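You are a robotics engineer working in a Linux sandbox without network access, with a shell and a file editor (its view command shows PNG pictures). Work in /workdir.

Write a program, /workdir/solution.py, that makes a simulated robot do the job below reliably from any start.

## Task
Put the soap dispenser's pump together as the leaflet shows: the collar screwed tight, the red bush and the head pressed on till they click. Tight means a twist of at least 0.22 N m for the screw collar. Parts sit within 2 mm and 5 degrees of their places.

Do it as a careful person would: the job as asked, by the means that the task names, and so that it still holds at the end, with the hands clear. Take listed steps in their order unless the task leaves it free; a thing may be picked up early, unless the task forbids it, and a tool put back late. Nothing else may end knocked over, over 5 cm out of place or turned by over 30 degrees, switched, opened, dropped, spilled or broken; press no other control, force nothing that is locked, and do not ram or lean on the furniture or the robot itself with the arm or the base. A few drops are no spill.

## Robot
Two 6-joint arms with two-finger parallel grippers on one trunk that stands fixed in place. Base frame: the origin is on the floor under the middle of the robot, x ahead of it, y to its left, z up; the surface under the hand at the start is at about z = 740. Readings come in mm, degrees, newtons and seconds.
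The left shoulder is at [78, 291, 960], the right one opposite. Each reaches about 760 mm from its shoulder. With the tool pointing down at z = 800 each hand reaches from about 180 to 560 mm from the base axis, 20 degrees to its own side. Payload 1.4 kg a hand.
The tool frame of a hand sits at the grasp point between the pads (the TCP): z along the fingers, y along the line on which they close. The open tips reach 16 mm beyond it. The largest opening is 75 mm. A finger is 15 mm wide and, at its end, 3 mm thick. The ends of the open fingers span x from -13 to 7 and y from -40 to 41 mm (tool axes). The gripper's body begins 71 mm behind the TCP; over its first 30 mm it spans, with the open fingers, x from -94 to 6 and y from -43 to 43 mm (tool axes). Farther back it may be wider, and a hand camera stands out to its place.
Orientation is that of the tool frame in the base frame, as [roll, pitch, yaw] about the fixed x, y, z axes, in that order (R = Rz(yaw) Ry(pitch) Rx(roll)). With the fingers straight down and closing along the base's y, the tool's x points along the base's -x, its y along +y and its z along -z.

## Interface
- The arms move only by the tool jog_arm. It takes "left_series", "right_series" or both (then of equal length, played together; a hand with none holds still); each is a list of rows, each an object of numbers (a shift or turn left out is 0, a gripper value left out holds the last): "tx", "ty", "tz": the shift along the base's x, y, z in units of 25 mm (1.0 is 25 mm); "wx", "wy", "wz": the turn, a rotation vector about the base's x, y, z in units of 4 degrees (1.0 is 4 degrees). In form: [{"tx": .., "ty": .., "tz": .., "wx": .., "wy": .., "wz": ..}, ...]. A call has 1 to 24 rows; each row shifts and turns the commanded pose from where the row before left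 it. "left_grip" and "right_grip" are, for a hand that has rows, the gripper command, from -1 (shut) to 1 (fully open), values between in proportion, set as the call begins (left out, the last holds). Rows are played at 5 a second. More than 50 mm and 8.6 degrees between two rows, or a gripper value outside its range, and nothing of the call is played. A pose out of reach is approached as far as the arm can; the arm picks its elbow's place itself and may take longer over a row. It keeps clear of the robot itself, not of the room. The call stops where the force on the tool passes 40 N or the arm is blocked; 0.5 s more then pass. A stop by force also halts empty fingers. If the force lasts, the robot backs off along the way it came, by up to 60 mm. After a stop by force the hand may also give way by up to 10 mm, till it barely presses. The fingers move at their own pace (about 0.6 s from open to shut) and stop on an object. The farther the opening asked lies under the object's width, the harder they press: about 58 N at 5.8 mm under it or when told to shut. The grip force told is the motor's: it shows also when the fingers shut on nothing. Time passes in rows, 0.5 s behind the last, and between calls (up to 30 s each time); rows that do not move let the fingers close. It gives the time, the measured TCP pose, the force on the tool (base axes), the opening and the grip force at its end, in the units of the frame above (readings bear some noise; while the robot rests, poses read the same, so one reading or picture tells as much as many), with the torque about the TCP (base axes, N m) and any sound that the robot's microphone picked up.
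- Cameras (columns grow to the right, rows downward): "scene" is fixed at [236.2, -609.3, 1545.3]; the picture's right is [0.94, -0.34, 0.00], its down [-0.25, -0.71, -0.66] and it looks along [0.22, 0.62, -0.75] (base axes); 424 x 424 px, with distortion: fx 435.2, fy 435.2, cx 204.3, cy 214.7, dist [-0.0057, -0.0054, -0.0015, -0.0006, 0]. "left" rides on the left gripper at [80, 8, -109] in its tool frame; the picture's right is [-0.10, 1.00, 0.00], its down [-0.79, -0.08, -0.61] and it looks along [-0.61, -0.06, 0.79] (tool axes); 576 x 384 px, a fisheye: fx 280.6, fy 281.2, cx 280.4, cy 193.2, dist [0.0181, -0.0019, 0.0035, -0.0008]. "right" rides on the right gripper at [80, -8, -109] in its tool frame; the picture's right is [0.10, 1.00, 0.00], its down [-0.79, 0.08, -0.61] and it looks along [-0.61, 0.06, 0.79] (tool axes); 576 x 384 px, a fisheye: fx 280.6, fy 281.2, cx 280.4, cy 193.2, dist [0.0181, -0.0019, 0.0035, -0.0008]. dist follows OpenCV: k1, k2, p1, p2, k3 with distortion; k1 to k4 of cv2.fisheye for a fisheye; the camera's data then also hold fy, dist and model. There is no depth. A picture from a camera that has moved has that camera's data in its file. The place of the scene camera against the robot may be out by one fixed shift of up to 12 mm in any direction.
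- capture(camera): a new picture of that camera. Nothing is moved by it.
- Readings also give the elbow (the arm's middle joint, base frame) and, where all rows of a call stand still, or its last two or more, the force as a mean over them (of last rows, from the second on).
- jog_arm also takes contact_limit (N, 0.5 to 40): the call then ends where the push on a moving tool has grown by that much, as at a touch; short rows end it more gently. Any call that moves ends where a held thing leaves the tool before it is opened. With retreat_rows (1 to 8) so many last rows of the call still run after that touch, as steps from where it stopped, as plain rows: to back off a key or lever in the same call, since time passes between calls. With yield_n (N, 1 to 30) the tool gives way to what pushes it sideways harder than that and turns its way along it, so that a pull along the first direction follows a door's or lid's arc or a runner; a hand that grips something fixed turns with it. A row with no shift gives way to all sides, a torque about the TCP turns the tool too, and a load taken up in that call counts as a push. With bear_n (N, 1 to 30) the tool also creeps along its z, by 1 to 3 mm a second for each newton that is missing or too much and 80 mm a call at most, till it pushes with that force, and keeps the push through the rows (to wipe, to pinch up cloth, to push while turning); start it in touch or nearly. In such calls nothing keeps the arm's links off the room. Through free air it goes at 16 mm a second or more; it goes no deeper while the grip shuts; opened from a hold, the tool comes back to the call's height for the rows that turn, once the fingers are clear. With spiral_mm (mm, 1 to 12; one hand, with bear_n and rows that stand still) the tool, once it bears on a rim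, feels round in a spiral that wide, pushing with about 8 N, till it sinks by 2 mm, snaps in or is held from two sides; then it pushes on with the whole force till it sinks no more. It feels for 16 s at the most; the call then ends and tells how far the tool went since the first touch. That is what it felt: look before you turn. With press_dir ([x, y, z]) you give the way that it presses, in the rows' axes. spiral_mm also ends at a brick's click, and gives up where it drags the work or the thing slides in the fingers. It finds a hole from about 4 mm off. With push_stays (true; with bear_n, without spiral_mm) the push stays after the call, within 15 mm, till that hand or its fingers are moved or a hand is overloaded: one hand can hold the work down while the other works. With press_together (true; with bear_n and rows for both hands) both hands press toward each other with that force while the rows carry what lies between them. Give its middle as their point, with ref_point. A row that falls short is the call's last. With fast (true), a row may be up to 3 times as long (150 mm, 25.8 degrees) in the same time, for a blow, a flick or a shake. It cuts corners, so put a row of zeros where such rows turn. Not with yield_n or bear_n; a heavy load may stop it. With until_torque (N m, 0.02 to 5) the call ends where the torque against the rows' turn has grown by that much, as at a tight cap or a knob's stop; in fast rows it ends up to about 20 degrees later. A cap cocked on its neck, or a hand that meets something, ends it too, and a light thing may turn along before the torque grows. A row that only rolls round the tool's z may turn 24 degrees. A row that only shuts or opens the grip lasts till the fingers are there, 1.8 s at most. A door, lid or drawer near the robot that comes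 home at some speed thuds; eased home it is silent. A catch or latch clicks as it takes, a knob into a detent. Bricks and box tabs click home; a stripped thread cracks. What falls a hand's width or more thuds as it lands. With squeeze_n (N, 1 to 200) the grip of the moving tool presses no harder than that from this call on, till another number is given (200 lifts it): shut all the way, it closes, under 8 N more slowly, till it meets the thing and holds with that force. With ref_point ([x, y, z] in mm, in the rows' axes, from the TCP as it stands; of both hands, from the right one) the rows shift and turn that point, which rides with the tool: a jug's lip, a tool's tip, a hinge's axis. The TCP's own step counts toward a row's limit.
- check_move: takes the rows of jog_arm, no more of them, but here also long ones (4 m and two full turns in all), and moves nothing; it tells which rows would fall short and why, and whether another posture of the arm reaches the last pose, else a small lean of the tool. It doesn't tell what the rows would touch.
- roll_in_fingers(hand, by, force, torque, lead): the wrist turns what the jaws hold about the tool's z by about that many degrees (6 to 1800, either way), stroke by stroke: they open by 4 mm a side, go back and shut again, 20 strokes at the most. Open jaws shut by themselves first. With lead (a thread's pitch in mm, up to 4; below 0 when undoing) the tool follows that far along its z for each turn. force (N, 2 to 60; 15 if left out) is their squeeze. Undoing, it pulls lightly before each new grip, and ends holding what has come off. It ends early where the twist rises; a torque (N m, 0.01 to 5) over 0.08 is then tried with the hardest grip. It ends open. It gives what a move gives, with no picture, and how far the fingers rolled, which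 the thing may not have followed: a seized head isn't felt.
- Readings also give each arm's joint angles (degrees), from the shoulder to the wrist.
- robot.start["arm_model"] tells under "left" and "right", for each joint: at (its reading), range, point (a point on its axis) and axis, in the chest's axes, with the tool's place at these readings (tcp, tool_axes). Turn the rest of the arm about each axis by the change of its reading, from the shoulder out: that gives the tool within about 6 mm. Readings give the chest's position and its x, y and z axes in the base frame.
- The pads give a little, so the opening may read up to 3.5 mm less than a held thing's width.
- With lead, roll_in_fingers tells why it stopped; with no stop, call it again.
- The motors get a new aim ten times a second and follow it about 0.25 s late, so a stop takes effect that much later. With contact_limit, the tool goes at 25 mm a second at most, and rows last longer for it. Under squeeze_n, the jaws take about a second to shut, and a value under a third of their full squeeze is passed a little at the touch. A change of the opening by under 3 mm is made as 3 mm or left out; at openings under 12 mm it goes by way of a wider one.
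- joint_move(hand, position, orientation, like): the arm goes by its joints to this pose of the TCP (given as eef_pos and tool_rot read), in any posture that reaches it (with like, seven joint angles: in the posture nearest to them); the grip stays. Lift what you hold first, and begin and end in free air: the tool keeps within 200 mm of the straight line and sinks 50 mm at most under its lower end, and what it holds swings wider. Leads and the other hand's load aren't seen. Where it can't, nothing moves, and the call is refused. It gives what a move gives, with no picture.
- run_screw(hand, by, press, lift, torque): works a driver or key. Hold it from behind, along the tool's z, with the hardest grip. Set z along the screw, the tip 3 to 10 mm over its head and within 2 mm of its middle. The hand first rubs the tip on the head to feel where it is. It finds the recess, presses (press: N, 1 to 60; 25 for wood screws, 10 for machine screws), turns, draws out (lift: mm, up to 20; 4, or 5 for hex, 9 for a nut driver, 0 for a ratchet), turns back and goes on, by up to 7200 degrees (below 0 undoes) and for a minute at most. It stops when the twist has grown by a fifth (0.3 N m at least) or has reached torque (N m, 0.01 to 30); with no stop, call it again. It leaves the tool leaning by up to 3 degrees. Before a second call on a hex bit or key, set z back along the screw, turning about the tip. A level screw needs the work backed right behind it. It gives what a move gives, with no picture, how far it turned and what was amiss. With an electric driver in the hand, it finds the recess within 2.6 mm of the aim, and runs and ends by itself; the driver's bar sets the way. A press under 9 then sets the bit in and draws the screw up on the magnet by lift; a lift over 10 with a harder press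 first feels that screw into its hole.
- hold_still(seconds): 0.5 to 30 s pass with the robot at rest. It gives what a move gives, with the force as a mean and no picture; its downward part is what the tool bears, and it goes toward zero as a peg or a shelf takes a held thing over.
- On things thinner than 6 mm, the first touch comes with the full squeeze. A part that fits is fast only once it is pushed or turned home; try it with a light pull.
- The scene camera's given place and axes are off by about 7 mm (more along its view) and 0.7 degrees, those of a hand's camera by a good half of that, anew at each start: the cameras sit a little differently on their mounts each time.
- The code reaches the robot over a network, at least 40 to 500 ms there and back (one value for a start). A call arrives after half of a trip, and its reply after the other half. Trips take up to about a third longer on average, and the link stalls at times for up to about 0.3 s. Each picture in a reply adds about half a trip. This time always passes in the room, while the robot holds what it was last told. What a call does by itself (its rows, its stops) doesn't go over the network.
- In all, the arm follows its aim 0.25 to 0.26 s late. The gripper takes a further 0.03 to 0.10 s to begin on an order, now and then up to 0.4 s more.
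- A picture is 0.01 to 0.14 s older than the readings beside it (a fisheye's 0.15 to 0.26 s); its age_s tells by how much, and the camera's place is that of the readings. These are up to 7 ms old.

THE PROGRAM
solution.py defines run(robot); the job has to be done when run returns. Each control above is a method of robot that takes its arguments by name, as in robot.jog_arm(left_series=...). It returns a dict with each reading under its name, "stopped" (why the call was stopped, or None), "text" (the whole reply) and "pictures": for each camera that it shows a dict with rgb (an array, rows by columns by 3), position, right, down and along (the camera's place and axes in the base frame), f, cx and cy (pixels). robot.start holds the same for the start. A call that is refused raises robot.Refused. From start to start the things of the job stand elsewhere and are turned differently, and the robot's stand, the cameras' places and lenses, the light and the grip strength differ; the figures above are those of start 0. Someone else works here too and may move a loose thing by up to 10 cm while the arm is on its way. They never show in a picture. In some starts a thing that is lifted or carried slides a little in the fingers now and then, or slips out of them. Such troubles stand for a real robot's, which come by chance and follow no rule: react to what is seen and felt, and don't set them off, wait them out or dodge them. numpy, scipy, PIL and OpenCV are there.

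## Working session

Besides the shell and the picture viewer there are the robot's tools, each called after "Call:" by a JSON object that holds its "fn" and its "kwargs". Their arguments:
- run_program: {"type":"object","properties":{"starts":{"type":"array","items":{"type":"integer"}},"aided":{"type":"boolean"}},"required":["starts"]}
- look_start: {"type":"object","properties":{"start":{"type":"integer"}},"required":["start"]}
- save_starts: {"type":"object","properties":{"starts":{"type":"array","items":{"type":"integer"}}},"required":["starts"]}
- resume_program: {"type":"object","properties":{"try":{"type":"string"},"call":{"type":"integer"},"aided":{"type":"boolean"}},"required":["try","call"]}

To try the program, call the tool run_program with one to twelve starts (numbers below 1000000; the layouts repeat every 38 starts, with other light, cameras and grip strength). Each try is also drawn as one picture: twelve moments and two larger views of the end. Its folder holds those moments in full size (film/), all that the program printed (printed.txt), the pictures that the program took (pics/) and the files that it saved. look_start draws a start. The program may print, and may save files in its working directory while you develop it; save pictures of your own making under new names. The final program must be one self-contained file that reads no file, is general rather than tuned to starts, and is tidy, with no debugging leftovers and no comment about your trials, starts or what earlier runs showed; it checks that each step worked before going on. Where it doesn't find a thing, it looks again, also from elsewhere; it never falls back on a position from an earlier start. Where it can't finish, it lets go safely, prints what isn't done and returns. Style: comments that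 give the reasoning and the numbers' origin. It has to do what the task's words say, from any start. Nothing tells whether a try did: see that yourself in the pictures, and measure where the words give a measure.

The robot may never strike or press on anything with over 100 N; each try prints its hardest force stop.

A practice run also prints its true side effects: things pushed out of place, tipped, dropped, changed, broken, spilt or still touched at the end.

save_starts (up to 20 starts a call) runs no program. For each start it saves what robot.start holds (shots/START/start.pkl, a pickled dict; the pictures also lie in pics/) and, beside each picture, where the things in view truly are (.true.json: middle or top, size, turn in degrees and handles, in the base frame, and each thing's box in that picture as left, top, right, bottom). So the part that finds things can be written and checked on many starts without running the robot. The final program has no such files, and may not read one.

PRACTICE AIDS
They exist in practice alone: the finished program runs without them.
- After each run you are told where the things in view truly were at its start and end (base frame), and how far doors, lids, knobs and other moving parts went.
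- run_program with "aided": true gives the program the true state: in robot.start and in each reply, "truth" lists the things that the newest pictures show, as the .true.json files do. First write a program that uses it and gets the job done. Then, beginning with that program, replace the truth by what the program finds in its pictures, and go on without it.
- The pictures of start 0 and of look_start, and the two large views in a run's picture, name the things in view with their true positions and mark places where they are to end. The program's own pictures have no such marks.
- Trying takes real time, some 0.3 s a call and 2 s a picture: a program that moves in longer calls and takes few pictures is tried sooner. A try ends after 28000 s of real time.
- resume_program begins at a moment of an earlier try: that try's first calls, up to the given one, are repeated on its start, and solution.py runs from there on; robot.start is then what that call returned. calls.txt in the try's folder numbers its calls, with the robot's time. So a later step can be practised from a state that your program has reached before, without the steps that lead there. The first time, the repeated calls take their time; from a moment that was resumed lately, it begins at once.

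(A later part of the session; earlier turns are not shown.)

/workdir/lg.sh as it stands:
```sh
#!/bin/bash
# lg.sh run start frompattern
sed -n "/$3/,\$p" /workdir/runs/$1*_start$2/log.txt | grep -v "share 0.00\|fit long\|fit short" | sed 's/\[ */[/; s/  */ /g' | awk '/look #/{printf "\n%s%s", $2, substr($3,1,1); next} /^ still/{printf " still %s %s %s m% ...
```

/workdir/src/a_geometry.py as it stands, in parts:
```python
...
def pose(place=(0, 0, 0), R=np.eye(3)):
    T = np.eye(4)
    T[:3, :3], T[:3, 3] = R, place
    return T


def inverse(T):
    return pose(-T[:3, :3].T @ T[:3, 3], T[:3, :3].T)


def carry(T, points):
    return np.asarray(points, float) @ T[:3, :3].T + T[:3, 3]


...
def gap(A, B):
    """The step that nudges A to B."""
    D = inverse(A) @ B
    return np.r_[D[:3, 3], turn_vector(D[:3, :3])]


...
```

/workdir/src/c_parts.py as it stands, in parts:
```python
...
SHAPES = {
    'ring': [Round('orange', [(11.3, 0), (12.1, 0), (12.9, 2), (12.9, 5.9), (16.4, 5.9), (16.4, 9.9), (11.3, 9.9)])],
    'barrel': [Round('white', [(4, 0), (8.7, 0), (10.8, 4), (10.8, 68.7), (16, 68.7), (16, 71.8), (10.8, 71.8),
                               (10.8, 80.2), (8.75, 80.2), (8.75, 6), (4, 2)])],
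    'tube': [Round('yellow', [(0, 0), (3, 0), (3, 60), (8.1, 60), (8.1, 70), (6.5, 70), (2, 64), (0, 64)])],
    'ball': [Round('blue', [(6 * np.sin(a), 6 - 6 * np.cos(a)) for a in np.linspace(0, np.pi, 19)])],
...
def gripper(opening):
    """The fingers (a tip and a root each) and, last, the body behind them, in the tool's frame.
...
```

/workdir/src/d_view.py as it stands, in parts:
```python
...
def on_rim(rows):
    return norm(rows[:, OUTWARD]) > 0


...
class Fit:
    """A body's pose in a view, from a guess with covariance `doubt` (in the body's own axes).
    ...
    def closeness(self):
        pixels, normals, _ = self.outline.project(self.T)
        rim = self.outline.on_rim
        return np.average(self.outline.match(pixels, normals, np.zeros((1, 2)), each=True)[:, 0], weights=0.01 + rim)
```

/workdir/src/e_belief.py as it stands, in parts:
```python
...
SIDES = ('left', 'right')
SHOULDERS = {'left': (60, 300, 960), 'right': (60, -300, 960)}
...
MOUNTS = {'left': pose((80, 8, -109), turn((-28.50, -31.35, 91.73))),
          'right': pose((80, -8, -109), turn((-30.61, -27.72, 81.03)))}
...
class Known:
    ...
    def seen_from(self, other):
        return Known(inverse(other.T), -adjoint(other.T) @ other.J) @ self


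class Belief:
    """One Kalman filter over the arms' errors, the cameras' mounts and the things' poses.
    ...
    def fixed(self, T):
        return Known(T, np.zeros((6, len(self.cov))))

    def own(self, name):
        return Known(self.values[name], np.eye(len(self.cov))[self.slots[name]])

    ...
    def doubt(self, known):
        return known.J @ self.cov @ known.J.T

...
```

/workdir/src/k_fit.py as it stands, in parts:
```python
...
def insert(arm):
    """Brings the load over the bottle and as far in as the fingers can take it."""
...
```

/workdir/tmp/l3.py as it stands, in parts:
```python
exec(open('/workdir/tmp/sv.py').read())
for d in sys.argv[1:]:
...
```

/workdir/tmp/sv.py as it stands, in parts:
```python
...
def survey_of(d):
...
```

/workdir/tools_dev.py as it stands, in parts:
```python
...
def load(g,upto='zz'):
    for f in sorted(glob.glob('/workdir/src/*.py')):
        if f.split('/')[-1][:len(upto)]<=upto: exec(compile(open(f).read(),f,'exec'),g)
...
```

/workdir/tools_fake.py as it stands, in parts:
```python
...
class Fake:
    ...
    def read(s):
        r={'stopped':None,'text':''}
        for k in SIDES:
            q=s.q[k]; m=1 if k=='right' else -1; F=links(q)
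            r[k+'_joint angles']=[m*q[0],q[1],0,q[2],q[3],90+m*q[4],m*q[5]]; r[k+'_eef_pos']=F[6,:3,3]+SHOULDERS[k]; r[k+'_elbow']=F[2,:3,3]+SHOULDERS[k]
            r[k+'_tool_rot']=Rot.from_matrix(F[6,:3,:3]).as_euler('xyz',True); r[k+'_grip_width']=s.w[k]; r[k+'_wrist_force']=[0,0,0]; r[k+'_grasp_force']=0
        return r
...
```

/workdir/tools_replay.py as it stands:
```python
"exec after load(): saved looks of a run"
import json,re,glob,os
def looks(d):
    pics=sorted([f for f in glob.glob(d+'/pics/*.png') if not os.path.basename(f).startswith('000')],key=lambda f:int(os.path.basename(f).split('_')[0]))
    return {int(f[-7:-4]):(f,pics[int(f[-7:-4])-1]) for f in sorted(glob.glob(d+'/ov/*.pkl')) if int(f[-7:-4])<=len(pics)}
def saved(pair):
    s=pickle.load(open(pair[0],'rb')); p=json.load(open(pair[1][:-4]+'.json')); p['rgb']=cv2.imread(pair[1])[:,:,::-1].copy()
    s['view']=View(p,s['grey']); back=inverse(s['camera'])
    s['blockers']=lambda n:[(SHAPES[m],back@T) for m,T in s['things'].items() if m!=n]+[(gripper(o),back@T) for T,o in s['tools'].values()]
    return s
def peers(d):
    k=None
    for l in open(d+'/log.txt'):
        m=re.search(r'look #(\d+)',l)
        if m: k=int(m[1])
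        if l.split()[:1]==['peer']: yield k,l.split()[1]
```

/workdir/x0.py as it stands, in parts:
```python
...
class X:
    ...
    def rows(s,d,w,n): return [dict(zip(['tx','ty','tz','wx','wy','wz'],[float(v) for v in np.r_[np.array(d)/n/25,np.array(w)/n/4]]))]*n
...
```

```bash
cd /workdir; sed -n '/CHECKPOINT bottle/,$p' runs/056_start204/log.txt | grep -E "^DROP|ring    belief|^grasp|shut|in hand|landing|  down|TROUBLE|SEATED|seated|swing.*True|dipped|  in \[|^clear|attempt" | sed 's/belief.*tilt/t/; s/sd.*truth//; s/  */ /g; s/\[ */[/g' | cut -c1-90 | tr '\n' '|' | cut -c1-4300; echo; ./lg.sh 056 204 "CHECKPOINT ring" 200 | grep -v "^ try" | tail -28 | head -22
```

```text
 ring t 180.0 [356.0, 65.0, 745.0] 180 [740.0, 750.0]|grasp ring left cost 7.6 opening 39.8 pitch 140| shut 0.0 28.2|TROUBLE ('ring',) the fingers did not close on the ring| ring t 179.6 [258.0, 116.0, 745.0] 180 [740.0, 750.0]|grasp ring right cost 3.4 opening 39.8 pitch 130| shut 15.0 12.2| landing -54 tilt 76 drop 32| landing -54 tilt 76 drop 33| down [301.51 -273.51 783.07] tilt 76 [0.3 0.3 -0.6]| ring t 0.0 [295.0, -279.0, 745.0] 0 [740.0, 750.0]|grasp ring right cost 2.0 opening 21 pitch 15| shut 6.1 14.5| in hand ring lean 15 tips 5.1 opening 6.1 [3.23 12.53 21.36]| in hand ring lean 15 tips 5.1 opening 6.3 [3.23 12.53 21.36]| dipped [0.75 0.9 4.46] [-2.1 -3.4 4.1]| dipped [1.25 1.69 4.68] [-0.4 -0.9 4.4]| dipped [0.83 0.81 4.31] [-2.1 -2.9 3.9]| dipped [0.81 0.81 4.32] [-1.4 -0.2 4.6]| dipped [1.31 0.54 4. ] [-0.9 -0.5 5.6]| dipped [1.32 0.44 3.7 ] [-0.8 -1.4 3.9]| dipped [0.83 0.86 3.92] [-3.4 -2.6 4.3]| dipped [1.65 1.53 4.18] [1.2 -0.5 7.3]| dipped [1.59 1.11 3.93] [0. -0.1 5.1]| dipped [2.34 1.68 3.68] [-1.2 -0.5 5.3]|TROUBLE ('ring',) the ring does not go into the bottle| in hand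 ring lean 14 tips 5.3 opening 6.3 [2.81 12.7 21.42]| in hand ring lean 14 tips 5.3 opening 6.3 [2.81 12.7 21.42]|TROUBLE ('ring',) a pose was out of reach| landing 12 tilt 12 drop 0| landing 12 tilt 12 drop 0| down [299.13 -259.07 739.49] tilt 12 [-0.6 -0.2 1.2]| ring t 0.0 [287.0, -254.0, 745.0] 0 [740.0, 750.0]|grasp ring right cost 2.1 opening 21 pitch 15| shut 6.0 12.3| in hand ring lean 12 tips 6.0 opening 6.0 [3.01 -13.27 21.58]| in hand ring lean 12 tips 6.0 opening 6.0 [3.01 -13.27 21.58]|TROUBLE ('ring',) the ring is not to be seen in the hand| in hand ring lean 12 tips 6.0 opening 6.1 [3.01 -13.27 21.57]| in hand ring lean 12 tips 6.0 opening 6.1 [3.01 -13.27 21.57]| dipped [0.53 1.04 3.68] [-2.3 -2.8 2.4]| dipped [0.87 1.35 3.74] [0.9 0.5 5. ]| dipped [1.04 1.11 3.54] [2.1 2. 5.2]| dipped [1.4 1.16 3.78] [0.2 2.1 6.5]| dipped [0.42 0.63 3.5 ] [-2.5 -2.2 3. ]| dipped [0.17 1.06 3.66] [0.1 0.5 5.8]| dipped [0.27 0.8 3.82] [-0.7 -1. 4.3]| dipped [0.16 0.7 3.32] [1.5 1.6 5.6]| dipped [0.43 0.3 3.25] [-3.1 -2.7 3.3]| dipped [0.18 0.08 2.98] [-0.5 -1.4 3.7]| dipped [1.3 0.02 3.36] [0.6 0.6 6.2]| dipped [1.38 0.09 3.22] [-4.1 -3.9 2.9]|TROUBLE ('ring',) the ring does not go into the bottle| in hand ring lean 12 tips 6.0 opening 6.1 [3.01 -13.27 21.57]| in hand ring lean 12 tips 6.0 opening 6.1 [3.01 -13.27 21.57]| dipped [0.75 0.95 3.19] [-2.7 -3.8 2.9]| dipped [0.85 1.14 3.37] [-1.2 -1.9 4.8]| dipped [1.09 1.05 3.33] [-0.6 -1. 5.7]| dipped [1. 1.11 3.4 ] [-0.4 -0.8 5.2]| dipped [0.9 1.54 2.85] [-3.1 -3. 5. ]| dipped [0.51 1.71 3.03] [-0.2 -0.8 6.3]| dipped [0.93 1.78 3.16] [0. 0.5 5.4]| dipped [0.87 1.72 3.16] [-1.6 -1. 4.3]| dipped [0.01 0.45 2.54] [-2.9 -3.4 3.1]| dipped [0.11 0.91 2.75] [-1.3 -1.2 4.9]| dipped [0.53 0.51 2.88] [-0.6 0.7 4.6]| dipped [0.86 1.06 2.98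] [-0.3 -0.4 5.6]|TROUBLE ('ring',) the ring does not go into the bottle| landing 12 tilt 3 drop 0| landing 12 tilt 3 drop 0| down [297.62 -261.01 740.67] tilt 1 [-2.7 -0.8 12. ]| ring t 0.0 [290.0, -257.0, 745.0] 0 [740.0, 750.0]|grasp ring right cost 1.9 opening 21 pitch 15| shut 6.1 13.2| in hand ring lean 19 tips 4.7 opening 6.1 [4.08 12.85 20.47]| in hand ring lean 19 tips 4.7 opening 6.1 [4.08 12.85 20.46]| dipped [-0.13 0. -1.56] [-3.1 -1.8 0.1]| in [-0.13 0. 1.94] [-3.1 -1.8 0.1]| seated ring [True, False] [0.81 0.57 135.78] tilt 2.9|SEATED ring True| ring t 2.9 [334.0, -5.0, 885.0] 15 [875.0, 895.0]|

#122l bottle 144 1.16 s3.2;
#123r still ring 0.92 0.91 m0.13;
#124l ring 129 0.93 s5.4; ring* 129 0.93 s4.3; ring* 122 0.78 s3.2;
 in hand ring lean 19 tips 4.7 opening 6.1 [4.08 12.85 20.46]
#125r still ring 0.96 0.91 m0.13; bottle 435 1.02 s1.5;
#126l ring 128 0.93 s5.4; ring* 127 0.94 s4.3; ring* 120 0.86 s2.6; bottle 137 1.00 s1.5;
#127r still ring 0.95 0.91 m0.11; bottle 417 1.00 s1.2;
#128l ring 115 0.61 s4.9; ring* 131 0.93 s4.1; ring* 109 0.87 s2.7; bottle 115 0.96 s1.6;
#129r still ring 0.97 0.91 m0.12; bottle 416 0.97 s1.0;
#130l ring 138 0.63 s4.1; ring* 137 0.73 s2.5; ring* 123 0.74 s3.3; bottle 111 1.12 s2.1;
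 lined up 0.7 [0.32 0.53 4.14] tilt 0.2
 dipped [-0.13 0. -1.56] [-3.1 -1.8 0.1]
 in [-0.13 0. 1.94] [-3.1 -1.8 0.1]
#131l ring 121 0.77 s2.8;
#132l bottle 112 1.08 s2.5; ring 96 0.82 s3.1;
#133r bottle 388 0.94 s1.3; ring 190 0.96 s11.7; ring* 189 0.98 s10.7; ring* 190 0.98 s4.9;
 seated ring [True, False] [ 0.81 0.57 135.78] tilt 2.9
SEATED ring True
 ring belief [343.65 -8.11 881.22] tilt 2.9 sd [1.08 1.14 0.55] truth [334.0, -5.0, 885.0] 15 [875.0, 895.0]
 bottle belief [342.62 -8.92 811.46] tilt 0.5 sd [1.1 0.96 0.23] truth [335.0, -6.0, 811.0] 0 [740.0, 882.0]
CHECKPOINT barrel call 365 real 630 cpu 144
Traceback (most recent call last):
```

```bash
cd /workdir; grep -n "fit gripper\|rough\|support" runs/056_start204/log.txt | head -8 | tr '\n' ' '; sed -n '/CHECKPOINT ring/,$p' runs/056_start204/log.txt | grep -v "share 0.00" | sed 's/\[ */[/; s/  */ /g' | awk '/look #/{printf "\n%s%s", $2, substr($3,1,1); next} /^ still/{printf " still m%s;",$9; next} /^ fit/{printf " %s %s %s s%s;", $2,$3,$5,$7; next} /^ try/{next} {printf "\n%s", $0}' | cut -c1-190 | sed -n 2,75p
```

```text
13:rough 0.929593589009731 14:rough 0.7658592848904268 15:support long 0.7764186842009871 16:support long 0.9065147540569397 17:support short 0.8304224268276293 18:support short 0.9718737061505434 CHECKPOINT ring call 31 real 75 cpu 45
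#17l short 420 0.96 s6.1; short* 420 0.97 s4.0; short* 422 0.97 s1.7; bottle 155 0.74 s5.4; bottle* 151 0.77 s3.7;
#18l long 110 0.90 s2.5; short 421 0.81 s7.7; short* 433 0.93 s5.6; short* 430 0.91 s3.7; bottle 332 0.92 s2.6;
 locate ring 2 0.95
#18l ring 254 0.97 s1.0;
 ring belief [361.11 62.68 744.9 ] tilt 180.0 sd [1.45 1.42 0.47] truth [356.0, 65.0, 745.0] 180 [740.0, 750.0]
grasp ring left cost 7.6 opening 39.8 pitch 140
#19l long 131 0.58 s3.9; long* 132 0.69 s4.8; long* 130 0.68 s3.0; short 253 0.86 s8.7; short* 252 0.93 s6.9; short* 254 0.90 s6.5; bottle 178 0.91 s3.3;
#20l long 117 0.79 s3.7; short 238 0.84 s7.9; short* 237 0.81 s7.9; short* 235 0.92 s6.3; bottle 161 0.81 s2.2;
#21l
 at grip True [0.38 -0.47 -0.18 -0.11 0.08 -0.13]
 shut 0.0 28.2
TROUBLE ('ring',) the fingers did not close on the ring
#22l short 489 0.86 s6.4; short* 489 0.87 s4.4; short* 488 0.88 s2.4; bottle 220 1.02 s3.5;
#23l long 109 0.87 s2.8; short 439 0.94 s6.7; short* 442 0.93 s4.2; short* 438 0.95 s2.9; bottle 340 0.93 s1.4;
 locate ring 2 0.33
#24l long 15 0.77 s1.5; short 424 0.97 s4.4; short* 422 0.98 s3.1; bottle 139 1.06 s1.7;
#25l short 267 0.97 s2.9;
#26l long 131 0.94 s0.6; short 353 0.98 s4.8; short* 354 0.97 s3.2; bottle 192 1.06 s1.0;
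#27l short 320 0.97 s5.5; short* 320 0.96 s4.4; short* 319 0.97 s4.1;
#28l long 268 0.97 s3.5; short 359 0.97 s2.6; bottle 115 1.03 s2.7;
#29l long 319 0.97 s3.4; short 430 0.99 s2.1; bottle 305 1.06 s1.4;
#30r long 519 0.97 s3.0; short 268 0.96 s2.0; bottle 238 1.07 s2.1;
#31r long 528 0.96 s2.0; short 41 0.83 s1.2;
#32r long 424 0.93 s5.5; long* 419 0.92 s4.0; long* 422 0.92 s2.8; short 221 0.93 s3.1; bottle 193 1.04 s1.5;
#33r long 353 0.96 s3.4; short 212 0.99 s2.8;
#34r long 22 0.96 s0.8; short 424 0.98 s2.8; bottle 177 1.02 s1.9;
#35r long 493 0.96 s3.8; short 343 0.95 s2.2; bottle 306 0.99 s1.3;
 search ring 0.83 [264.37 115.5 749.97] 180.0
#36l short 221 0.81 s4.2; short* 221 0.87 s4.4; short* 226 0.88 s3.8;
#37l short 222 0.94 s5.6; short* 221 0.93 s3.2; bottle 82 0.95 s5.0; bottle* 82 0.88 s3.0;
 locate ring 2 0.83
#37l ring 313 0.72 s3.4; ring* 312 0.72 s3.3; ring* 340 0.95 s2.6;
 ring belief [267.22 117.27 745.04] tilt 179.6 sd [1.59 1.58 0.49] truth [258.0, 116.0, 745.0] 180 [740.0, 750.0]
grasp ring right cost 3.4 opening 39.8 pitch 130
#38r ring 178 0.91 s3.2; long 28 0.09 s3.9; long* 28 0.01 s6.3; long* 28 0.05 s6.1; short 120 0.69 s2.7; short* 121 0.90 s2.2; bottle 176 0.63 s1.8; bottle* 178 0.61 s1.8; bottle* 180 0.62 s
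#39r ring 198 0.80 s2.7; long 51 0.11 s14.2; long* 38 0.03 s10.4; long* 52 0.13 s12.1; short 141 0.77 s3.7; bottle 109 0.60 s4.1; bottle* 92 0.58 s2.3; bottle* 87 0.66 s1.4;
#40r ring 212 0.71 s1.6; ring* 212 0.67 s1.4; ring* 212 0.70 s1.3;
 at grip True [-0.38 -0.38 -0.33 0.48 0.13 0.4 ]
 shut 15.0 12.2
#41r ring 179 0.35 s2.1; ring* 177 0.35 s1.4; ring* 196 0.45 s2.3;
 swing ring 188 0.41 False [-3.85 -4.22 1.34 12.32 -4.02 7.34]
 landing -54 tilt 76 drop 32
#42r ring 186 0.38 s2.0; ring* 186 0.38 s2.1; ring* 121 0.31 s4.0;
 swing ring 192 0.47 False [-5.21 1.4 -1.57 -2.58 -13.74 16.84] long 179 0.98 s2.7; short 163 0.74 s5.4; short* 161 0.96 s4.1; short* 161 0.96 s3.0; bottle 78 1.05 s1.2;
 landing -54 tilt 76 drop 33
#43r ring 185 0.39 s1.5; ring* 187 0.40 s2.4; ring* 119 0.23 s4.8;
 swing ring 190 0.46 False [-5.1 1.35 -1.57 -3.08 -13.82 16.58] long 178 0.99 s1.5; short 162 0.95 s1.0; bottle 77 1.03 s0.7;
 down [301.51 -273.51 783.07] tilt 76 [ 0.3 0.3 -0.6]
#44r long 414 0.99 s3.9; short 81 0.88 s2.3; bottle 127 1.07 s1.2;
#45r long 25 0.99 s0.4; short 113 0.94 s1.3; bottle 40 1.11 s1.1;
 locate ring 2 0.96
#46r long 326 0.95 s3.1; short 67 0.94 s1.0; bottle 22 0.97 s0.6;
#47r long 481 0.97 s4.8; long* 482 0.98 s2.6;
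 locate ring 2 0.95
#47r ring 236 0.99 s0.8;
 ring belief [302.87 -283.14 745.05] tilt 0.0 sd [1.6 1.16 0.45] truth [295.0, -279.0, 745.0] 0 [740.0, 750.0]
grasp ring right cost 2.0 opening 21 pitch 15
#48r ring 186 0.99 s1.1; long 456 0.97 s2.5; short 63 0.90 s1.5; bottle 265 1.08 s1.4;
#49r ring 194 0.97 s1.7; long 393 0.95 s2.8; short 60 0.95 s0.6; bottle 259 1.09 s1.1;
#50r ring 198 0.97 s1.4;
 at grip True [0.15 0.32 0.62 -0.65 0.17 -3.02]
 shut 6.1 14.5
#51r ring 180 0.94 s1.8;
 in hand ring lean 15 tips 5.1 opening 6.1 [3.23 12.53 21.36]
#52l bottle 272 1.05 s4.5; bottle* 274 1.04 s3.0;
#53r still m0.09;
#54l ring 116 0.79 s7.4; ring* 129 0.92 s5.5; ring* 120 0.88 s4.0;
 in hand ring lean 15 tips 5.1 opening 6.3 [3.23 12.53 21.36]
#55r still m0.12; bottle 433 1.00 s2.9;
#56l ring 127 0.93 s6.4; ring* 127 0.93 s4.8; ring* 125 0.83 s3.2; bottle 263 1.01 s1.8;
#57r still m0.13; bottle 426 0.96 s1.7;
#58l ring 132 0.95 s6.1; ring* 132 0.93 s4.5; ring* 125 0.77 s2.5; bottle 244 0.97 s1.7;
 lined up 0.6 [0.94 1.01 5.44] tilt 0.7
```

```bash
cd /workdir; cat > tmp/c1.py <<'EOF'
import sys; sys.path.insert(0,'/workdir')
import numpy as np, tools_dev, pickle
np.set_printoptions(suppress=True,precision=2,linewidth=200)
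tools_dev.load(globals())
for f in sys.argv[1:]:
    c=pickle.load(open(f,'rb')); v=c['b']['values']; P=c['b']['cov']; S=c['b']['slots']; print(f,[a['grey'].round() for a in c['arms']])
    for s in SIDES:
        print('  mount',gap(MOUNTS[s],v[s+' mount']),'sd',np.sqrt(np.diag(P))[S[s+' mount']],'joints',v[s+' joints'][:10],'base',gap(pose(SHOULDERS[s]),v[s+' base']))
    print('  ',[(n,(carry(v[n],[0,0,0])[:2]-c['truth'][n]['centre'][:2]).round(1)) for n in ('long','short','bottle')])
EOF
python3 tmp/c1.py runs/054_start204/ck_bottle.pkl runs/056_start204/ck_bottle.pkl runs/056_start204/ck_barrel.pkl; sed -n '1,/CHECKPOINT bottle/p' runs/056_start204/log.txt | grep -E "fit (long|short)" | awk '{printf "%s %s %s s%s; ",$2,$3,$5,$7}' | cut -c1-1800
```

```text
runs/054_start204/ck_bottle.pkl [array([ 94., 103., 114.], dtype=float32), array([ 99., 105., 116.], dtype=float32)]
  mount [ 2.27  3.84  7.58 -0.29  0.92  0.21] sd [0.21 0.12 0.11 0.05 0.08 0.05] joints [-0.23  0.03 -0.81 -3.73  0.7  -2.23  0.49 -0.11  0.22  0.09] base [-7.13  4.84  3.08 -0.54  0.19 -0.06]
  mount [-1.57  0.12 -2.96 -0.21 -0.05 -0.1 ] sd [0.22 0.13 0.12 0.06 0.08 0.05] joints [-0.12  0.24 -0.41 -1.1  -0.22 -0.13  0.04 -0.02  0.63 -0.03] base [ 2.47 -4.44  1.83  0.22 -0.42 -0.03]
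   [('long', array([ 6.7, -5.2])), ('short', array([11. , -2.9])), ('bottle', array([10. , -4.1]))]
runs/056_start204/ck_bottle.pkl [array([ 94., 102., 111.], dtype=float32), array([ 91.,  97., 107.], dtype=float32)]
  mount [-0.89  3.57 -0.64 -0.84  1.26  0.4 ] sd [0.29 0.14 0.16 0.06 0.11 0.06] joints [-0.4   0.76 -0.3  -4.69  0.69 -2.49  0.15  0.01  0.04 -0.04] base [-6.61  6.51  4.05 -0.71  0.36 -0.1 ]
  mount [-1.62  0.11 -3.01 -0.22 -0.03 -0.1 ] sd [0.22 0.13 0.12 0.06 0.08 0.05] joints [ 0.1   0.6  -0.53 -1.05 -0.13 -0.05 -0.07 -0.04  0.53  0.01] base [ 1.56 -5.79  1.93  0.27 -0.6   0.03]
   [('long', array([ 6.5, -5.2])), ('short', array([ 9.4, -2.6])), ('bottle', array([ 7.6, -2.8]))]
runs/056_start204/ck_barrel.pkl [array([ 94., 102., 111.], dtype=float32), array([ 91.,  97., 107.], dtype=float32)]
  mount [ 0.33  3.86  0.09 -0.55  0.83  0.51] sd [0.19 0.1  0.11 0.04 0.07 0.04] joints [-0.16  0.16 -0.39 -4.68  0.62 -2.73  0.62  0.28  0.34  0.58] base [-7.77  4.4   2.57 -0.51  0.24 -0.04]
  mount [-1.85  0.02 -3.04 -0.28  0.05 -0.12] sd [0.14 0.09 0.08 0.03 0.05 0.04] joints [-0.18  0.57 -0.04 -1.3  -0.38 -0.39  0.02 -0.26  0.63 -0.22] base [ 0.19 -4.39  1.08  0.09 -0.86 -0.05]
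   [('long', array([ 7.3, -4. ])), ('short', array([10.6, -0.7])), ('bottle', array([ 7.3, -3.5]))]
long* 21 0.80 s1.5; short* 412 0.97 s1.6; long* 585 0.92 s1.5; short* 289 0.83 s1.3; long* 82 0.78 s0.9; short* 415 0.97 s0.7; long* 0 0.00 sinf; short* 302 0.97 s1.1; long* 132 0.51 s1.6; short* 316 0.93 s2.0; long* 0 0.00 sinf; short* 411 0.98 s2.5; long* 285 0.93 s2.1; short* 334 0.99 s1.2; long* 329 0.94 s2.5; short* 456 0.99 s2.0; long* 553 0.92 s1.2; short* 305 0.85 s1.3; long* 551 0.90 s1.7; short* 116 0.91 s0.9; long* 460 0.89 s3.1; short* 123 0.85 s1.3; long* 331 0.89 s1.5; short* 318 0.96 s2.0; long* 0 0.00 sinf; short* 415 0.96 s1.9; long* 529 0.92 s1.4; short* 355 0.86 s1.3; long* 22 0.81 s1.8; short* 410 0.97 s1.9; long* 584 0.91 s2.5; short* 290 0.83 s1.7; long* 83 0.78 s1.2; short* 417 0.97 s1.7; long* 0 0.00 sinf; short* 300 0.96 s2.0; long* 134 0.48 s3.2; short* 317 0.94 s3.7; long* 0 0.00 sinf; short* 409 0.98 s4.8; long* 285 0.94 s2.5; short* 333 0.98 s1.7; long* 334 0.95 s2.5; short* 455 0.99 s4.0; long* 553 0.92 s2.2; short* 305 0.85 s1.2; long* 551 0.90 s2.8; short* 115 0.88 s1.0; long* 461 0.89 s4.8; short* 121 0.87 s1.6; long* 330 0.89 s2.2; short* 317 0.97 s2.4; long* 0 0.00 sinf; short* 419 0.97 s2.7; long* 529 0.92 s2.6; short* 356 0.86 s1.7; 
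```

```bash
cd /workdir; cat > tmp/c2.py <<'EOF'
exec(open('/workdir/tmp/sv.py').read())
np.set_printoptions(suppress=True,precision=1,linewidth=220)
trusted=lambda rows: (rows[:, 2] > -44) & on_rim(rows) & (np.abs(rows[:, 2] + 12.9) > 0.01)
runs=sorted(glob.glob('/workdir/runs/056*')+glob.glob('/workdir/runs/05[124]*'))[::-1][int(sys.argv[1])::2]
for d in runs:
    b,arms,views,truth=survey_of(d)
    for a in arms:
        out=[]
        for v in [v for v in views if v.arm is a]:
            bb=Belief(SHAPES); seen=bb.fixed(np.eye(4)).seen_from(bb.own(a.side+' mount'))
            f=Fit(v,gripper(75.0),seen.T,bb.doubt(seen),trusted=trusted)
            out.append('%.2f/%.2f:%4.1f'%(f.share,f.closeness(),gap(MOUNTS[a.side],inverse(f.T))[2]))
        print(d[-12:].replace('_start',':').ljust(8)[-8:],a.side[0],'%4.1f'%gap(MOUNTS[a.side],b.values[a.side+' mount'])[2],' '.join(out))
EOF
export OMP_NUM_THREADS=1; (python3 tmp/c2.py 0 > tmp/a.txt 2>&1 & python3 tmp/c2.py 1 > tmp/b.txt 2>&1; wait); cat tmp/a.txt tmp/b.txt | cut -c1-120
```

```text
056:204  l -0.6 1.00/0.79: 7.6 0.90/0.63: 8.0 0.65/0.43:-1.1 0.64/0.43:-0.5 1.00/0.77: 7.7 1.00/0.79: 7.6
056:204  r -3.0 0.98/0.82:-2.9 1.00/0.82:-3.0 0.99/0.71:-3.0 0.99/0.74:-2.9 0.98/0.79:-3.2 0.99/0.72:-3.1
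054:206  l  3.5 1.00/0.75: 3.4 0.98/0.78: 3.2 1.00/0.70: 3.3 0.99/0.75: 3.4 0.99/0.72: 3.3 1.00/0.73: 3.3
054:206  r  1.5 1.00/0.78: 1.3 1.00/0.79: 1.4 0.99/0.68: 1.3 1.00/0.79: 1.4 0.97/0.70: 1.2 1.00/0.72: 1.3
054:204  l  7.6 0.99/0.79: 7.6 0.93/0.66: 7.9 0.65/0.42:-0.3 0.64/0.42:-0.0 0.71/0.43: 0.3 1.00/0.76: 7.7
054:204  r -3.0 0.98/0.81:-3.0 1.00/0.81:-2.9 0.99/0.73:-3.1 1.00/0.75:-2.9 1.00/0.79:-3.1 0.98/0.68:-2.9
054:202  l  5.5 1.00/0.80: 5.5 1.00/0.80: 5.5 1.00/0.77: 5.5 1.00/0.81: 5.5 1.00/0.78: 5.5 1.00/0.76: 5.5
054:202  r -0.4 1.00/0.72:-0.4 1.00/0.78:-0.4 1.00/0.69:-0.5 1.00/0.72:-0.3 0.99/0.66:-0.4 1.00/0.63:-0.4
054:200  l  2.3 0.99/0.75: 2.3 1.00/0.79: 2.4 0.99/0.77: 2.4 0.99/0.75: 2.2 1.00/0.75: 2.3 1.00/0.71: 2.2
054:200  r  5.5 1.00/0.78: 5.6 1.00/0.80: 5.6 1.00/0.76: 5.6 1.00/0.80: 5.6 0.99/0.75: 5.5 1.00/0.71: 5.4
052:130  l -2.8 0.99/0.80:-2.9 1.00/0.84:-3.0 1.00/0.73:-3.0 1.00/0.79:-2.8 1.00/0.75:-3.0 1.00/0.78:-2.9
052:130  r  3.4 1.00/0.78: 3.2 1.00/0.78: 3.3 0.98/0.67: 3.2 0.99/0.77: 3.3 0.98/0.73: 3.3 0.99/0.68: 3.1
052:112  l -0.5 0.99/0.78:-0.5 1.00/0.78:-0.5 1.00/0.73:-0.4 1.00/0.79:-0.5 1.00/0.73:-0.5 1.00/0.71:-0.5
052:112  r  7.2 1.00/0.80: 7.2 1.00/0.78: 7.2 0.99/0.68: 7.1 0.99/0.77: 7.2 1.00/0.77: 7.1 1.00/0.74: 7.2
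052:110  l  9.9 1.00/0.76: 9.9 1.00/0.83: 9.9 1.00/0.72: 9.9 0.76/0.58: 7.4 0.51/0.42: 2.9 0.99/0.72:10.0
052:110  r  6.6 1.00/0.80: 6.6 1.00/0.81: 6.7 1.00/0.75: 6.7 1.00/0.78: 6.7 0.98/0.71: 6.4 0.99/0.70: 6.6
052:108  l -3.0 1.00/0.76:-3.2 1.00/0.83:-3.1 1.00/0.73:-3.2 1.00/0.81:-3.3 0.99/0.77:-3.3 1.00/0.76:-3.2
052:108  r  6.1 1.00/0.74: 5.8 1.00/0.79: 5.9 0.98/0.64: 5.9 1.00/0.75: 6.0 0.99/0.75: 6.1 1.00/0.73: 6.0
/051:30  l -1.7 0.99/0.75:-1.6 1.00/0.81:-1.7 1.00/0.75:-1.6 1.00/0.74:-1.6 1.00/0.75:-1.6 1.00/0.74:-1.6
/051:30  r  9.2 1.00/0.76: 9.3 1.00/0.80: 9.3 1.00/0.78: 9.3 1.00/0.77: 9.3 0.59/0.45:-1.6 0.58/0.45: 1.2
/051:28  l  4.9 1.00/0.78: 4.7 1.00/0.80: 4.7 1.00/0.78: 4.7 1.00/0.78: 4.7 1.00/0.78: 4.7 1.00/0.79: 4.7
/051:28  r  5.6 0.60/0.44: 2.1 0.58/0.43: 2.1 0.53/0.44:-1.8 0.56/0.45: 2.0 0.60/0.45: 1.1 0.58/0.42: 1.2
/051:26  l -3.7 1.00/0.78:-3.7 1.00/0.85:-3.7 0.99/0.76:-3.7 1.00/0.84:-3.7 0.99/0.78:-3.8 0.99/0.78:-3.8
/051:26  r -3.6 1.00/0.78:-3.6 1.00/0.82:-3.6 0.99/0.74:-3.6 1.00/0.75:-3.6 0.98/0.71:-3.6 1.00/0.78:-3.7
/051:12  l -2.4 1.00/0.78:-2.4 1.00/0.79:-2.4 1.00/0.75:-2.4 1.00/0.79:-2.4 1.00/0.77:-2.4 1.00/0.75:-2.4
/051:12  r  4.0 1.00/0.72: 4.1 1.00/0.74: 4.0 0.99/0.72: 4.1 1.00/0.68: 4.0 1.00/0.67: 4.2 0.98/0.64: 3.9
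054:207  l  5.6 0.99/0.74: 5.7 1.00/0.78: 5.8 1.00/0.75: 5.8 0.98/0.76: 5.6 1.00/0.75: 5.8 1.00/0.74: 5.7
054:207  r -4.0 0.99/0.75:-3.7 1.00/0.81:-3.7 0.99/0.77:-3.7 0.99/0.70:-3.7 0.99/0.75:-3.9 1.00/0.73:-3.7
054:205  l -3.3 1.00/0.78:-3.2 1.00/0.82:-3.3 1.00/0.73:-3.3 1.00/0.79:-3.1 0.99/0.73:-3.6 1.00/0.70:-3.3
054:205  r  4.5 1.00/0.76: 4.4 1.00/0.79: 4.5 0.99/0.74: 4.4 1.00/0.78: 4.5 0.99/0.69: 4.5 0.99/0.69: 4.6
054:203  l  0.1 1.00/0.76: 0.3 1.00/0.83: 0.4 1.00/0.74: 0.4 0.99/0.78: 0.4 0.98/0.73: 0.3 1.00/0.78: 0.3
054:203  r -2.0 0.99/0.78:-1.8 1.00/0.79:-1.8 1.00/0.74:-1.8 1.00/0.76:-1.8 1.00/0.75:-1.8 0.99/0.76:-1.8
054:201  l  5.1 1.00/0.78: 5.0 0.99/0.82: 5.2 1.00/0.74: 5.2 0.99/0.76: 5.1 0.99/0.74: 5.1 1.00/0.72: 4.9
054:201  r -6.7 0.99/0.73:-6.7 1.00/0.77:-6.6 0.99/0.72:-7.0 0.99/0.71:-6.4 0.99/0.70:-6.9 0.97/0.57:-6.1
052:131  l  3.5 1.00/0.79: 3.3 1.00/0.77: 3.3 1.00/0.78: 3.3 1.00/0.77: 3.2 1.00/0.79: 3.4 1.00/0.76: 3.3
052:131  r -4.7 1.00/0.72:-4.9 1.00/0.81:-4.9 0.99/0.77:-5.0 0.98/0.72:-4.8 1.00/0.76:-5.0 1.00/0.71:-4.9
052:113  l 10.1 0.54/0.42: 2.0 0.65/0.53: 3.4 0.52/0.38: 0.4 0.61/0.48: 0.2 0.52/0.40:-1.8 0.50/0.39: 1.9
052:113  r  3.8 1.00/0.72: 3.8 1.00/0.79: 3.9 0.99/0.69: 3.9 1.00/0.73: 3.8 1.00/0.73: 3.8 0.97/0.68: 4.0
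052:111  l  5.9 1.00/0.80: 5.9 1.00/0.83: 5.9 1.00/0.76: 5.9 1.00/0.82: 5.9 1.00/0.76: 5.9 0.99/0.77: 5.8
052:111  r  7.8 1.00/0.77: 7.7 1.00/0.78: 7.8 1.00/0.76: 7.8 1.00/0.78: 7.8 0.71/0.48:-3.6 1.00/0.71: 7.8
052:109  l -6.9 1.00/0.74:-6.6 1.00/0.81:-6.7 0.96/0.68:-6.8 1.00/0.75:-6.5 0.99/0.70:-6.7 0.98/0.70:-6.8
052:109  r -5.5 1.00/0.76:-5.2 1.00/0.80:-5.2 0.99/0.71:-5.3 0.99/0.76:-5.1 0.98/0.72:-5.3 0.98/0.70:-5.2
/051:31  l -6.4 1.00/0.77:-6.6 1.00/0.80:-6.5 0.98/0.73:-6.3 1.00/0.78:-6.5 0.99/0.69:-6.2 1.00/0.73:-6.3
/051:31  r -2.5 0.98/0.72:-2.4 1.00/0.81:-2.5 1.00/0.75:-2.4 0.99/0.75:-2.5 1.00/0.77:-2.5 1.00/0.68:-2.4
/051:29  l -4.7 1.00/0.81:-4.5 0.99/0.78:-5.0 0.98/0.75:-4.3 0.98/0.79:-4.5 1.00/0.78:-4.4 1.00/0.78:-4.5
/051:29  r  6.5 0.57/0.41: 2.5 0.58/0.42: 0.6 0.54/0.40: 0.8 0.57/0.41: 2.6 0.56/0.42: 0.5 0.56/0.41: 2.1
/051:27  l  4.8 0.99/0.77: 4.7 1.00/0.83: 4.7 0.99/0.72: 4.5 1.00/0.77: 4.7 0.99/0.75: 4.6 1.00/0.75: 4.5
/051:27  r  0.2 1.00/0.77: 0.1 1.00/0.81: 0.1 0.99/0.74: 0.1 1.00/0.77: 0.0 1.00/0.79: 0.1 0.99/0.66:-0.0
/051:24  l  0.2 1.00/0.75: 0.4 1.00/0.79: 0.2 1.00/0.74: 0.3 1.00/0.77: 0.2 0.99/0.74: 0.1 1.00/0.76: 0.2
/051:24  r -0.1 0.99/0.74:-0.2 1.00/0.78:-0.0 0.99/0.73:-0.1 0.99/0.78:-0.1 0.99/0.73:-0.1 1.00/0.71:-0.2
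```

```bash
cd /workdir && wc -l src/*.py && cat src/h_eyes.py
```

```text
    86 src/a_geometry.py
   152 src/b_solids.py
    41 src/c_parts.py
   259 src/d_view.py
   202 src/e_belief.py
   214 src/f_arm.py
   194 src/g_room.py
   177 src/h_eyes.py
   387 src/i_find.py
   363 src/j_hands.py
   247 src/k_fit.py
   139 src/l_screw.py
   228 src/m_job.py
  2689 total


# ======================================================================================
# Looking: pictures go into the belief.
# ======================================================================================

def sight_blockers(arm, camera, skip=()):
    """Everything that may stand in the way of a camera at this pose, in its frame."""
    belief, back = arm.belief, inverse(camera)
    things = [(SHAPES[name], belief.at(name)) for name in SHAPES if belief.chain(name)[-1] and name not in skip]
    return [(solids, back @ T) for solids, T in things + [(gripper(arm.other.opening), arm.other.tool)]] + [
        (gripper(arm.opening), inverse(belief.values[arm.side + ' mount']))]


def landmarks(belief, but=None):
    return [name for name in ('long', 'short', 'bottle') if belief.frames.get(name) == 'room' and name != but]


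def learn_mount(arm, view):
    """The fingers' outline tells how the camera sits on the hand.  Only their ends are alike."""
    belief = arm.belief
    seen = belief.fixed(np.eye(4)).seen_from(belief.own(arm.side + ' mount'))
    fit = Fit(view, gripper(arm.opening), seen.T, belief.doubt(seen),
              trusted=lambda rows: (rows[:, 2] > -44) & on_rim(rows) & (np.abs(rows[:, 2] + 12.9) > 0.01))
    if fit.share > 0.6:
        belief.learn(seen, fit.info, fit.pull)
    return fit


def fit_thing(arm, view, name, noise=0.0):
    belief = arm.belief
    camera = belief.camera(arm.side)
    seen = belief.where(name).seen_from(camera)
    blockers = sight_blockers(arm, camera.T, [name])
    return seen, Fit(view, SHAPES[name], seen.T, belief.doubt(seen) + noise, blockers)


def finger_noise(held, *deviations):
    """A covariance in a held thing's own axes, from deviations in the tool's axes about the point
    of its axis that is nearest to the middle of the pads."""
    A = adjoint(inverse(held) @ pose(carry(held, carry(inverse(held), 11 * EZ) * EZ)))
    return A @ spread(*deviations) @ A.T


def shift_noise(belief, name):
    """How far a thing may have shifted unnoticed: in the fingers, on the bottle or over the table.
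    Between flat pads it can slide and pivot, but hardly lean; the soft ring can."""
    frame, middle = belief.frames[name], pose(SHAPES[name][0].middle)
    if frame in SIDES:
        return finger_noise(belief.values[name], *((4, 3, 4, 9, 12, 9) if name == 'ring' else (4, 0.6, 4, 3, 12, 3)))
    if frame != 'room':
        return adjoint(middle) @ spread(1, 1, 3, 3, 3, 9) @ adjoint(middle).T
    A = adjoint(middle @ pose(R=belief.at(name)[:3, :3].T))
    return A @ spread(6, 6, 0.2, 0.3, 0.3, 5) @ A.T


def unmoved(arm, view):
    """Whether a hand's load shows within 0.6 pixels of where it did when it was last learnt from.
    Such a picture has the same errors as that one, so it has nothing more to teach."""
    if arm.last_seen is None:
        return False
    T, share = arm.last_seen
    blockers = sight_blockers(arm, arm.belief.camera(arm.side).T, [arm.load])
    fit = Fit(view, SHAPES[arm.load], T, np.zeros((6, 6)), blockers)
    moved = fit.count and np.sqrt(np.mean((fit.outline.project(T)[2] @ gap(T, fit.T)) ** 2))
    log('      still', arm.load, fit.count, 'share %.2f was %.2f moved %.2f' % (fit.share, share, moved))
    return fit.share > share - 0.2 and moved < 0.6


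def follow_shift(arm, view, name, fit):
    """If a thing fits poorly, looks for it a little and then much farther off.  A wider search
    finds false fits as well, so it has to explain clearly more of the picture."""
    for scale in (1 / 16, 1):
        if fit.share > 0.75 and fit.surprise < 4:
            break
        noise = scale * shift_noise(arm.belief, name)
        wider = fit_thing(arm, view, name, noise)[1]
        gain = wider.share * wider.count / (fit.share * fit.count + 1e-6)
        least = 0.8 if name == arm.other.load else 0.65
        if wider.share > least and wider.surprise < 4 and gain > (1.12 if fit.surprise < 4 else 0.93):
            arm.belief.loosen(name, noise)
            fit = wider
    return fit


def follow_swing(arm, view, name, fit):
    """A load may swing about the pads by more than one fit follows, and the soft ring may lean as
    well.  So fits are begun from several such poses.  Returns whether one is clearly better; the
    belief then has the load there."""
    belief, pads = arm.belief, pose(13 * EZ)
    held, mount = belief.values[name], belief.own(arm.side + ' mount')
    blockers = sight_blockers(arm, belief.camera(arm.side).T, [name])
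    A = adjoint(inverse(held) @ pads)
    noise = spread(0.7, 0.7, 0.7, 1, 1, 1) + A @ spread(1, 2, 1.5, 6, 4, 5) @ A.T
    turns = itertools.product(*((range(-24, 25, 12), (-12, 0, 12)) if name == 'ring' else ([0], range(-24, 25, 12))), [0])
    best = max((Fit(view, SHAPES[name], inverse(mount.T) @ pads @ pose(R=turn(by)) @ inverse(pads) @ held, noise, blockers)
                for by in turns), key=lambda other: other.share * (other.count >= 15))
    better = best.share > 0.7 and best.share * best.count > 1.12 * fit.share * fit.count
    log('      swing', name, best.count, '%.2f' % best.share, better, gap(held, mount.T @ best.T))
    if better:
        belief.put(name, mount @ best.T, noise, arm.side)
    return better


def look(arm, names, view=None, steady=()):
    """Takes a picture and learns from each of the named things that is found about where the belief
    has it.  Those in `steady` aren't sought farther off: the spring's coils would fit at any pitch.
    Returns name: True (found), False (not there) or None (out of sight, or too dim to tell)."""
    view, found = view or arm.photo(), {}
    for name in names:
        if name == arm.load and unmoved(arm, view):
            found[name] = True
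            continue
        seen, fit = fit_thing(arm, view, name)
        # Of the other hand's load only a sliver may show, and that would fit anywhere.
        foreign = name == arm.other.load
        telling = fit.count >= (60 if foreign else 15)
        if telling and name not in steady:
            fit = follow_shift(arm, view, name, fit)
            if name == arm.load and fit.share <= 0.75 and follow_swing(arm, view, name, fit):
                seen, fit = fit_thing(arm, view, name)
        found[name] = bool(fit.count >= 15 and fit.share > 0.6 and fit.surprise < 4)
        if not found[name] and (not telling or fit.share > 0.45 and (foreign or fit.share <= 0.6 and fit.surprise < 3)):
            found[name] = None
        if found[name]:
            arm.belief.learn(seen, fit.info, fit.pull)
            if name == arm.load:
                arm.last_seen = fit.T, fit.share
    return found


def table_grey(picture):
    """The table's colour in this camera: the commonest near-grey where the table should be."""
    view = View(picture, (100, 100, 100))
    camera = pose(picture['position'], np.c_[picture['right'], picture['down'], picture['along']])
    spots = np.array([(x, y, TABLE) for x in range(220, 640, 8) for y in range(-450, 450, 8)])
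    pixels = view.pixel(carry(inverse(camera), spots))
    # The gripper fills the lower middle of the picture.
    pixels = pixels[view.shows(pixels) & (pixels[:, 1] < 150 + 0.4 * np.abs(pixels[:, 0] - 280))]
    colours = sample(view.rgb, pixels[None])[0] + 1
    grey = np.median(colours, 0)
    for _ in range(3):
        ratio = np.log(colours / grey)
        grey = np.median(colours[(np.ptp(ratio, axis=1) < 0.12) & (np.abs(ratio.mean(1)) < 0.4)], 0)
    return grey


def vantage(arm, points, headings, best_heading, distances, dips, bodies=(), avoid=None):
    """A posture from which the arm's camera sees all the points past its own fingers and past the
    bodies.  `headings` and `dips` are directions of sight to choose from; `avoid` holds postures
    of the other arm to keep clear of."""
    middle, mount = np.mean(points, 0), arm.belief.values[arm.side + ' mount']
    options = np.array([(h, dip, d, aside, pitch) for h in headings for dip in dips for d in distances
                        for aside in (-40, -25, 0, 25, 40) for pitch in range(45 - dip, 90 - dip, 10)], float)
    turns = {key: hand_turn(*key) for key in {(h + aside, pitch) for h, _, _, aside, pitch in options}}
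    tools = np.tile(np.eye(4), (len(options), 1, 1))
    tools[:, :3, :3] = [turns[h + aside, pitch] for h, _, _, aside, pitch in options]
    h, dip = np.radians(options[:, :2].T)
    sight = np.c_[np.cos(h) * np.cos(dip), np.sin(h) * np.cos(dip), -np.sin(dip)]
    tools[:, :3, 3] = middle - options[:, 2:3] * sight - tools[:, :3, :3] @ mount[:3, 3]
    q = arm.motors_for(tools)
    cost = (options[:, 2] / 10 + np.abs(options[:, 0] - best_heading) / 5 + np.abs(options[:, 1] - np.median(dips)) / 5
            + np.abs(options[:, 3]) / 25 + np.abs(q[:, 4]) / 40)
    hand = [(gripper(OPEN), np.eye(4))]
    for k in np.argsort(cost)[:np.isfinite(cost).sum()]:
        local = carry(inverse(tools[k]), points)
        seen = unit(carry(inverse(mount), local))
        # The picture spans 39 degrees up and down and 57 to the sides.
        if (np.abs(seen[:, :2]) > (0.75, 0.56)).any() or hidden(local, mount[:3, 3], hand).any():
            continue
        if hidden(points, carry(tools[k], mount[:3, 3]), bodies).any():
            continue
        if any(clearance(arm, q[k:k + 1], opening, mind_other=False)[0] < 16 for opening in (OPEN, arm.opening)):
            continue
        if avoid is None or all(apart(arm, q[k:k + 1], opening, avoid)[0] > 20 for opening in (OPEN, arm.opening)):
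            return q[k]
    return None
```

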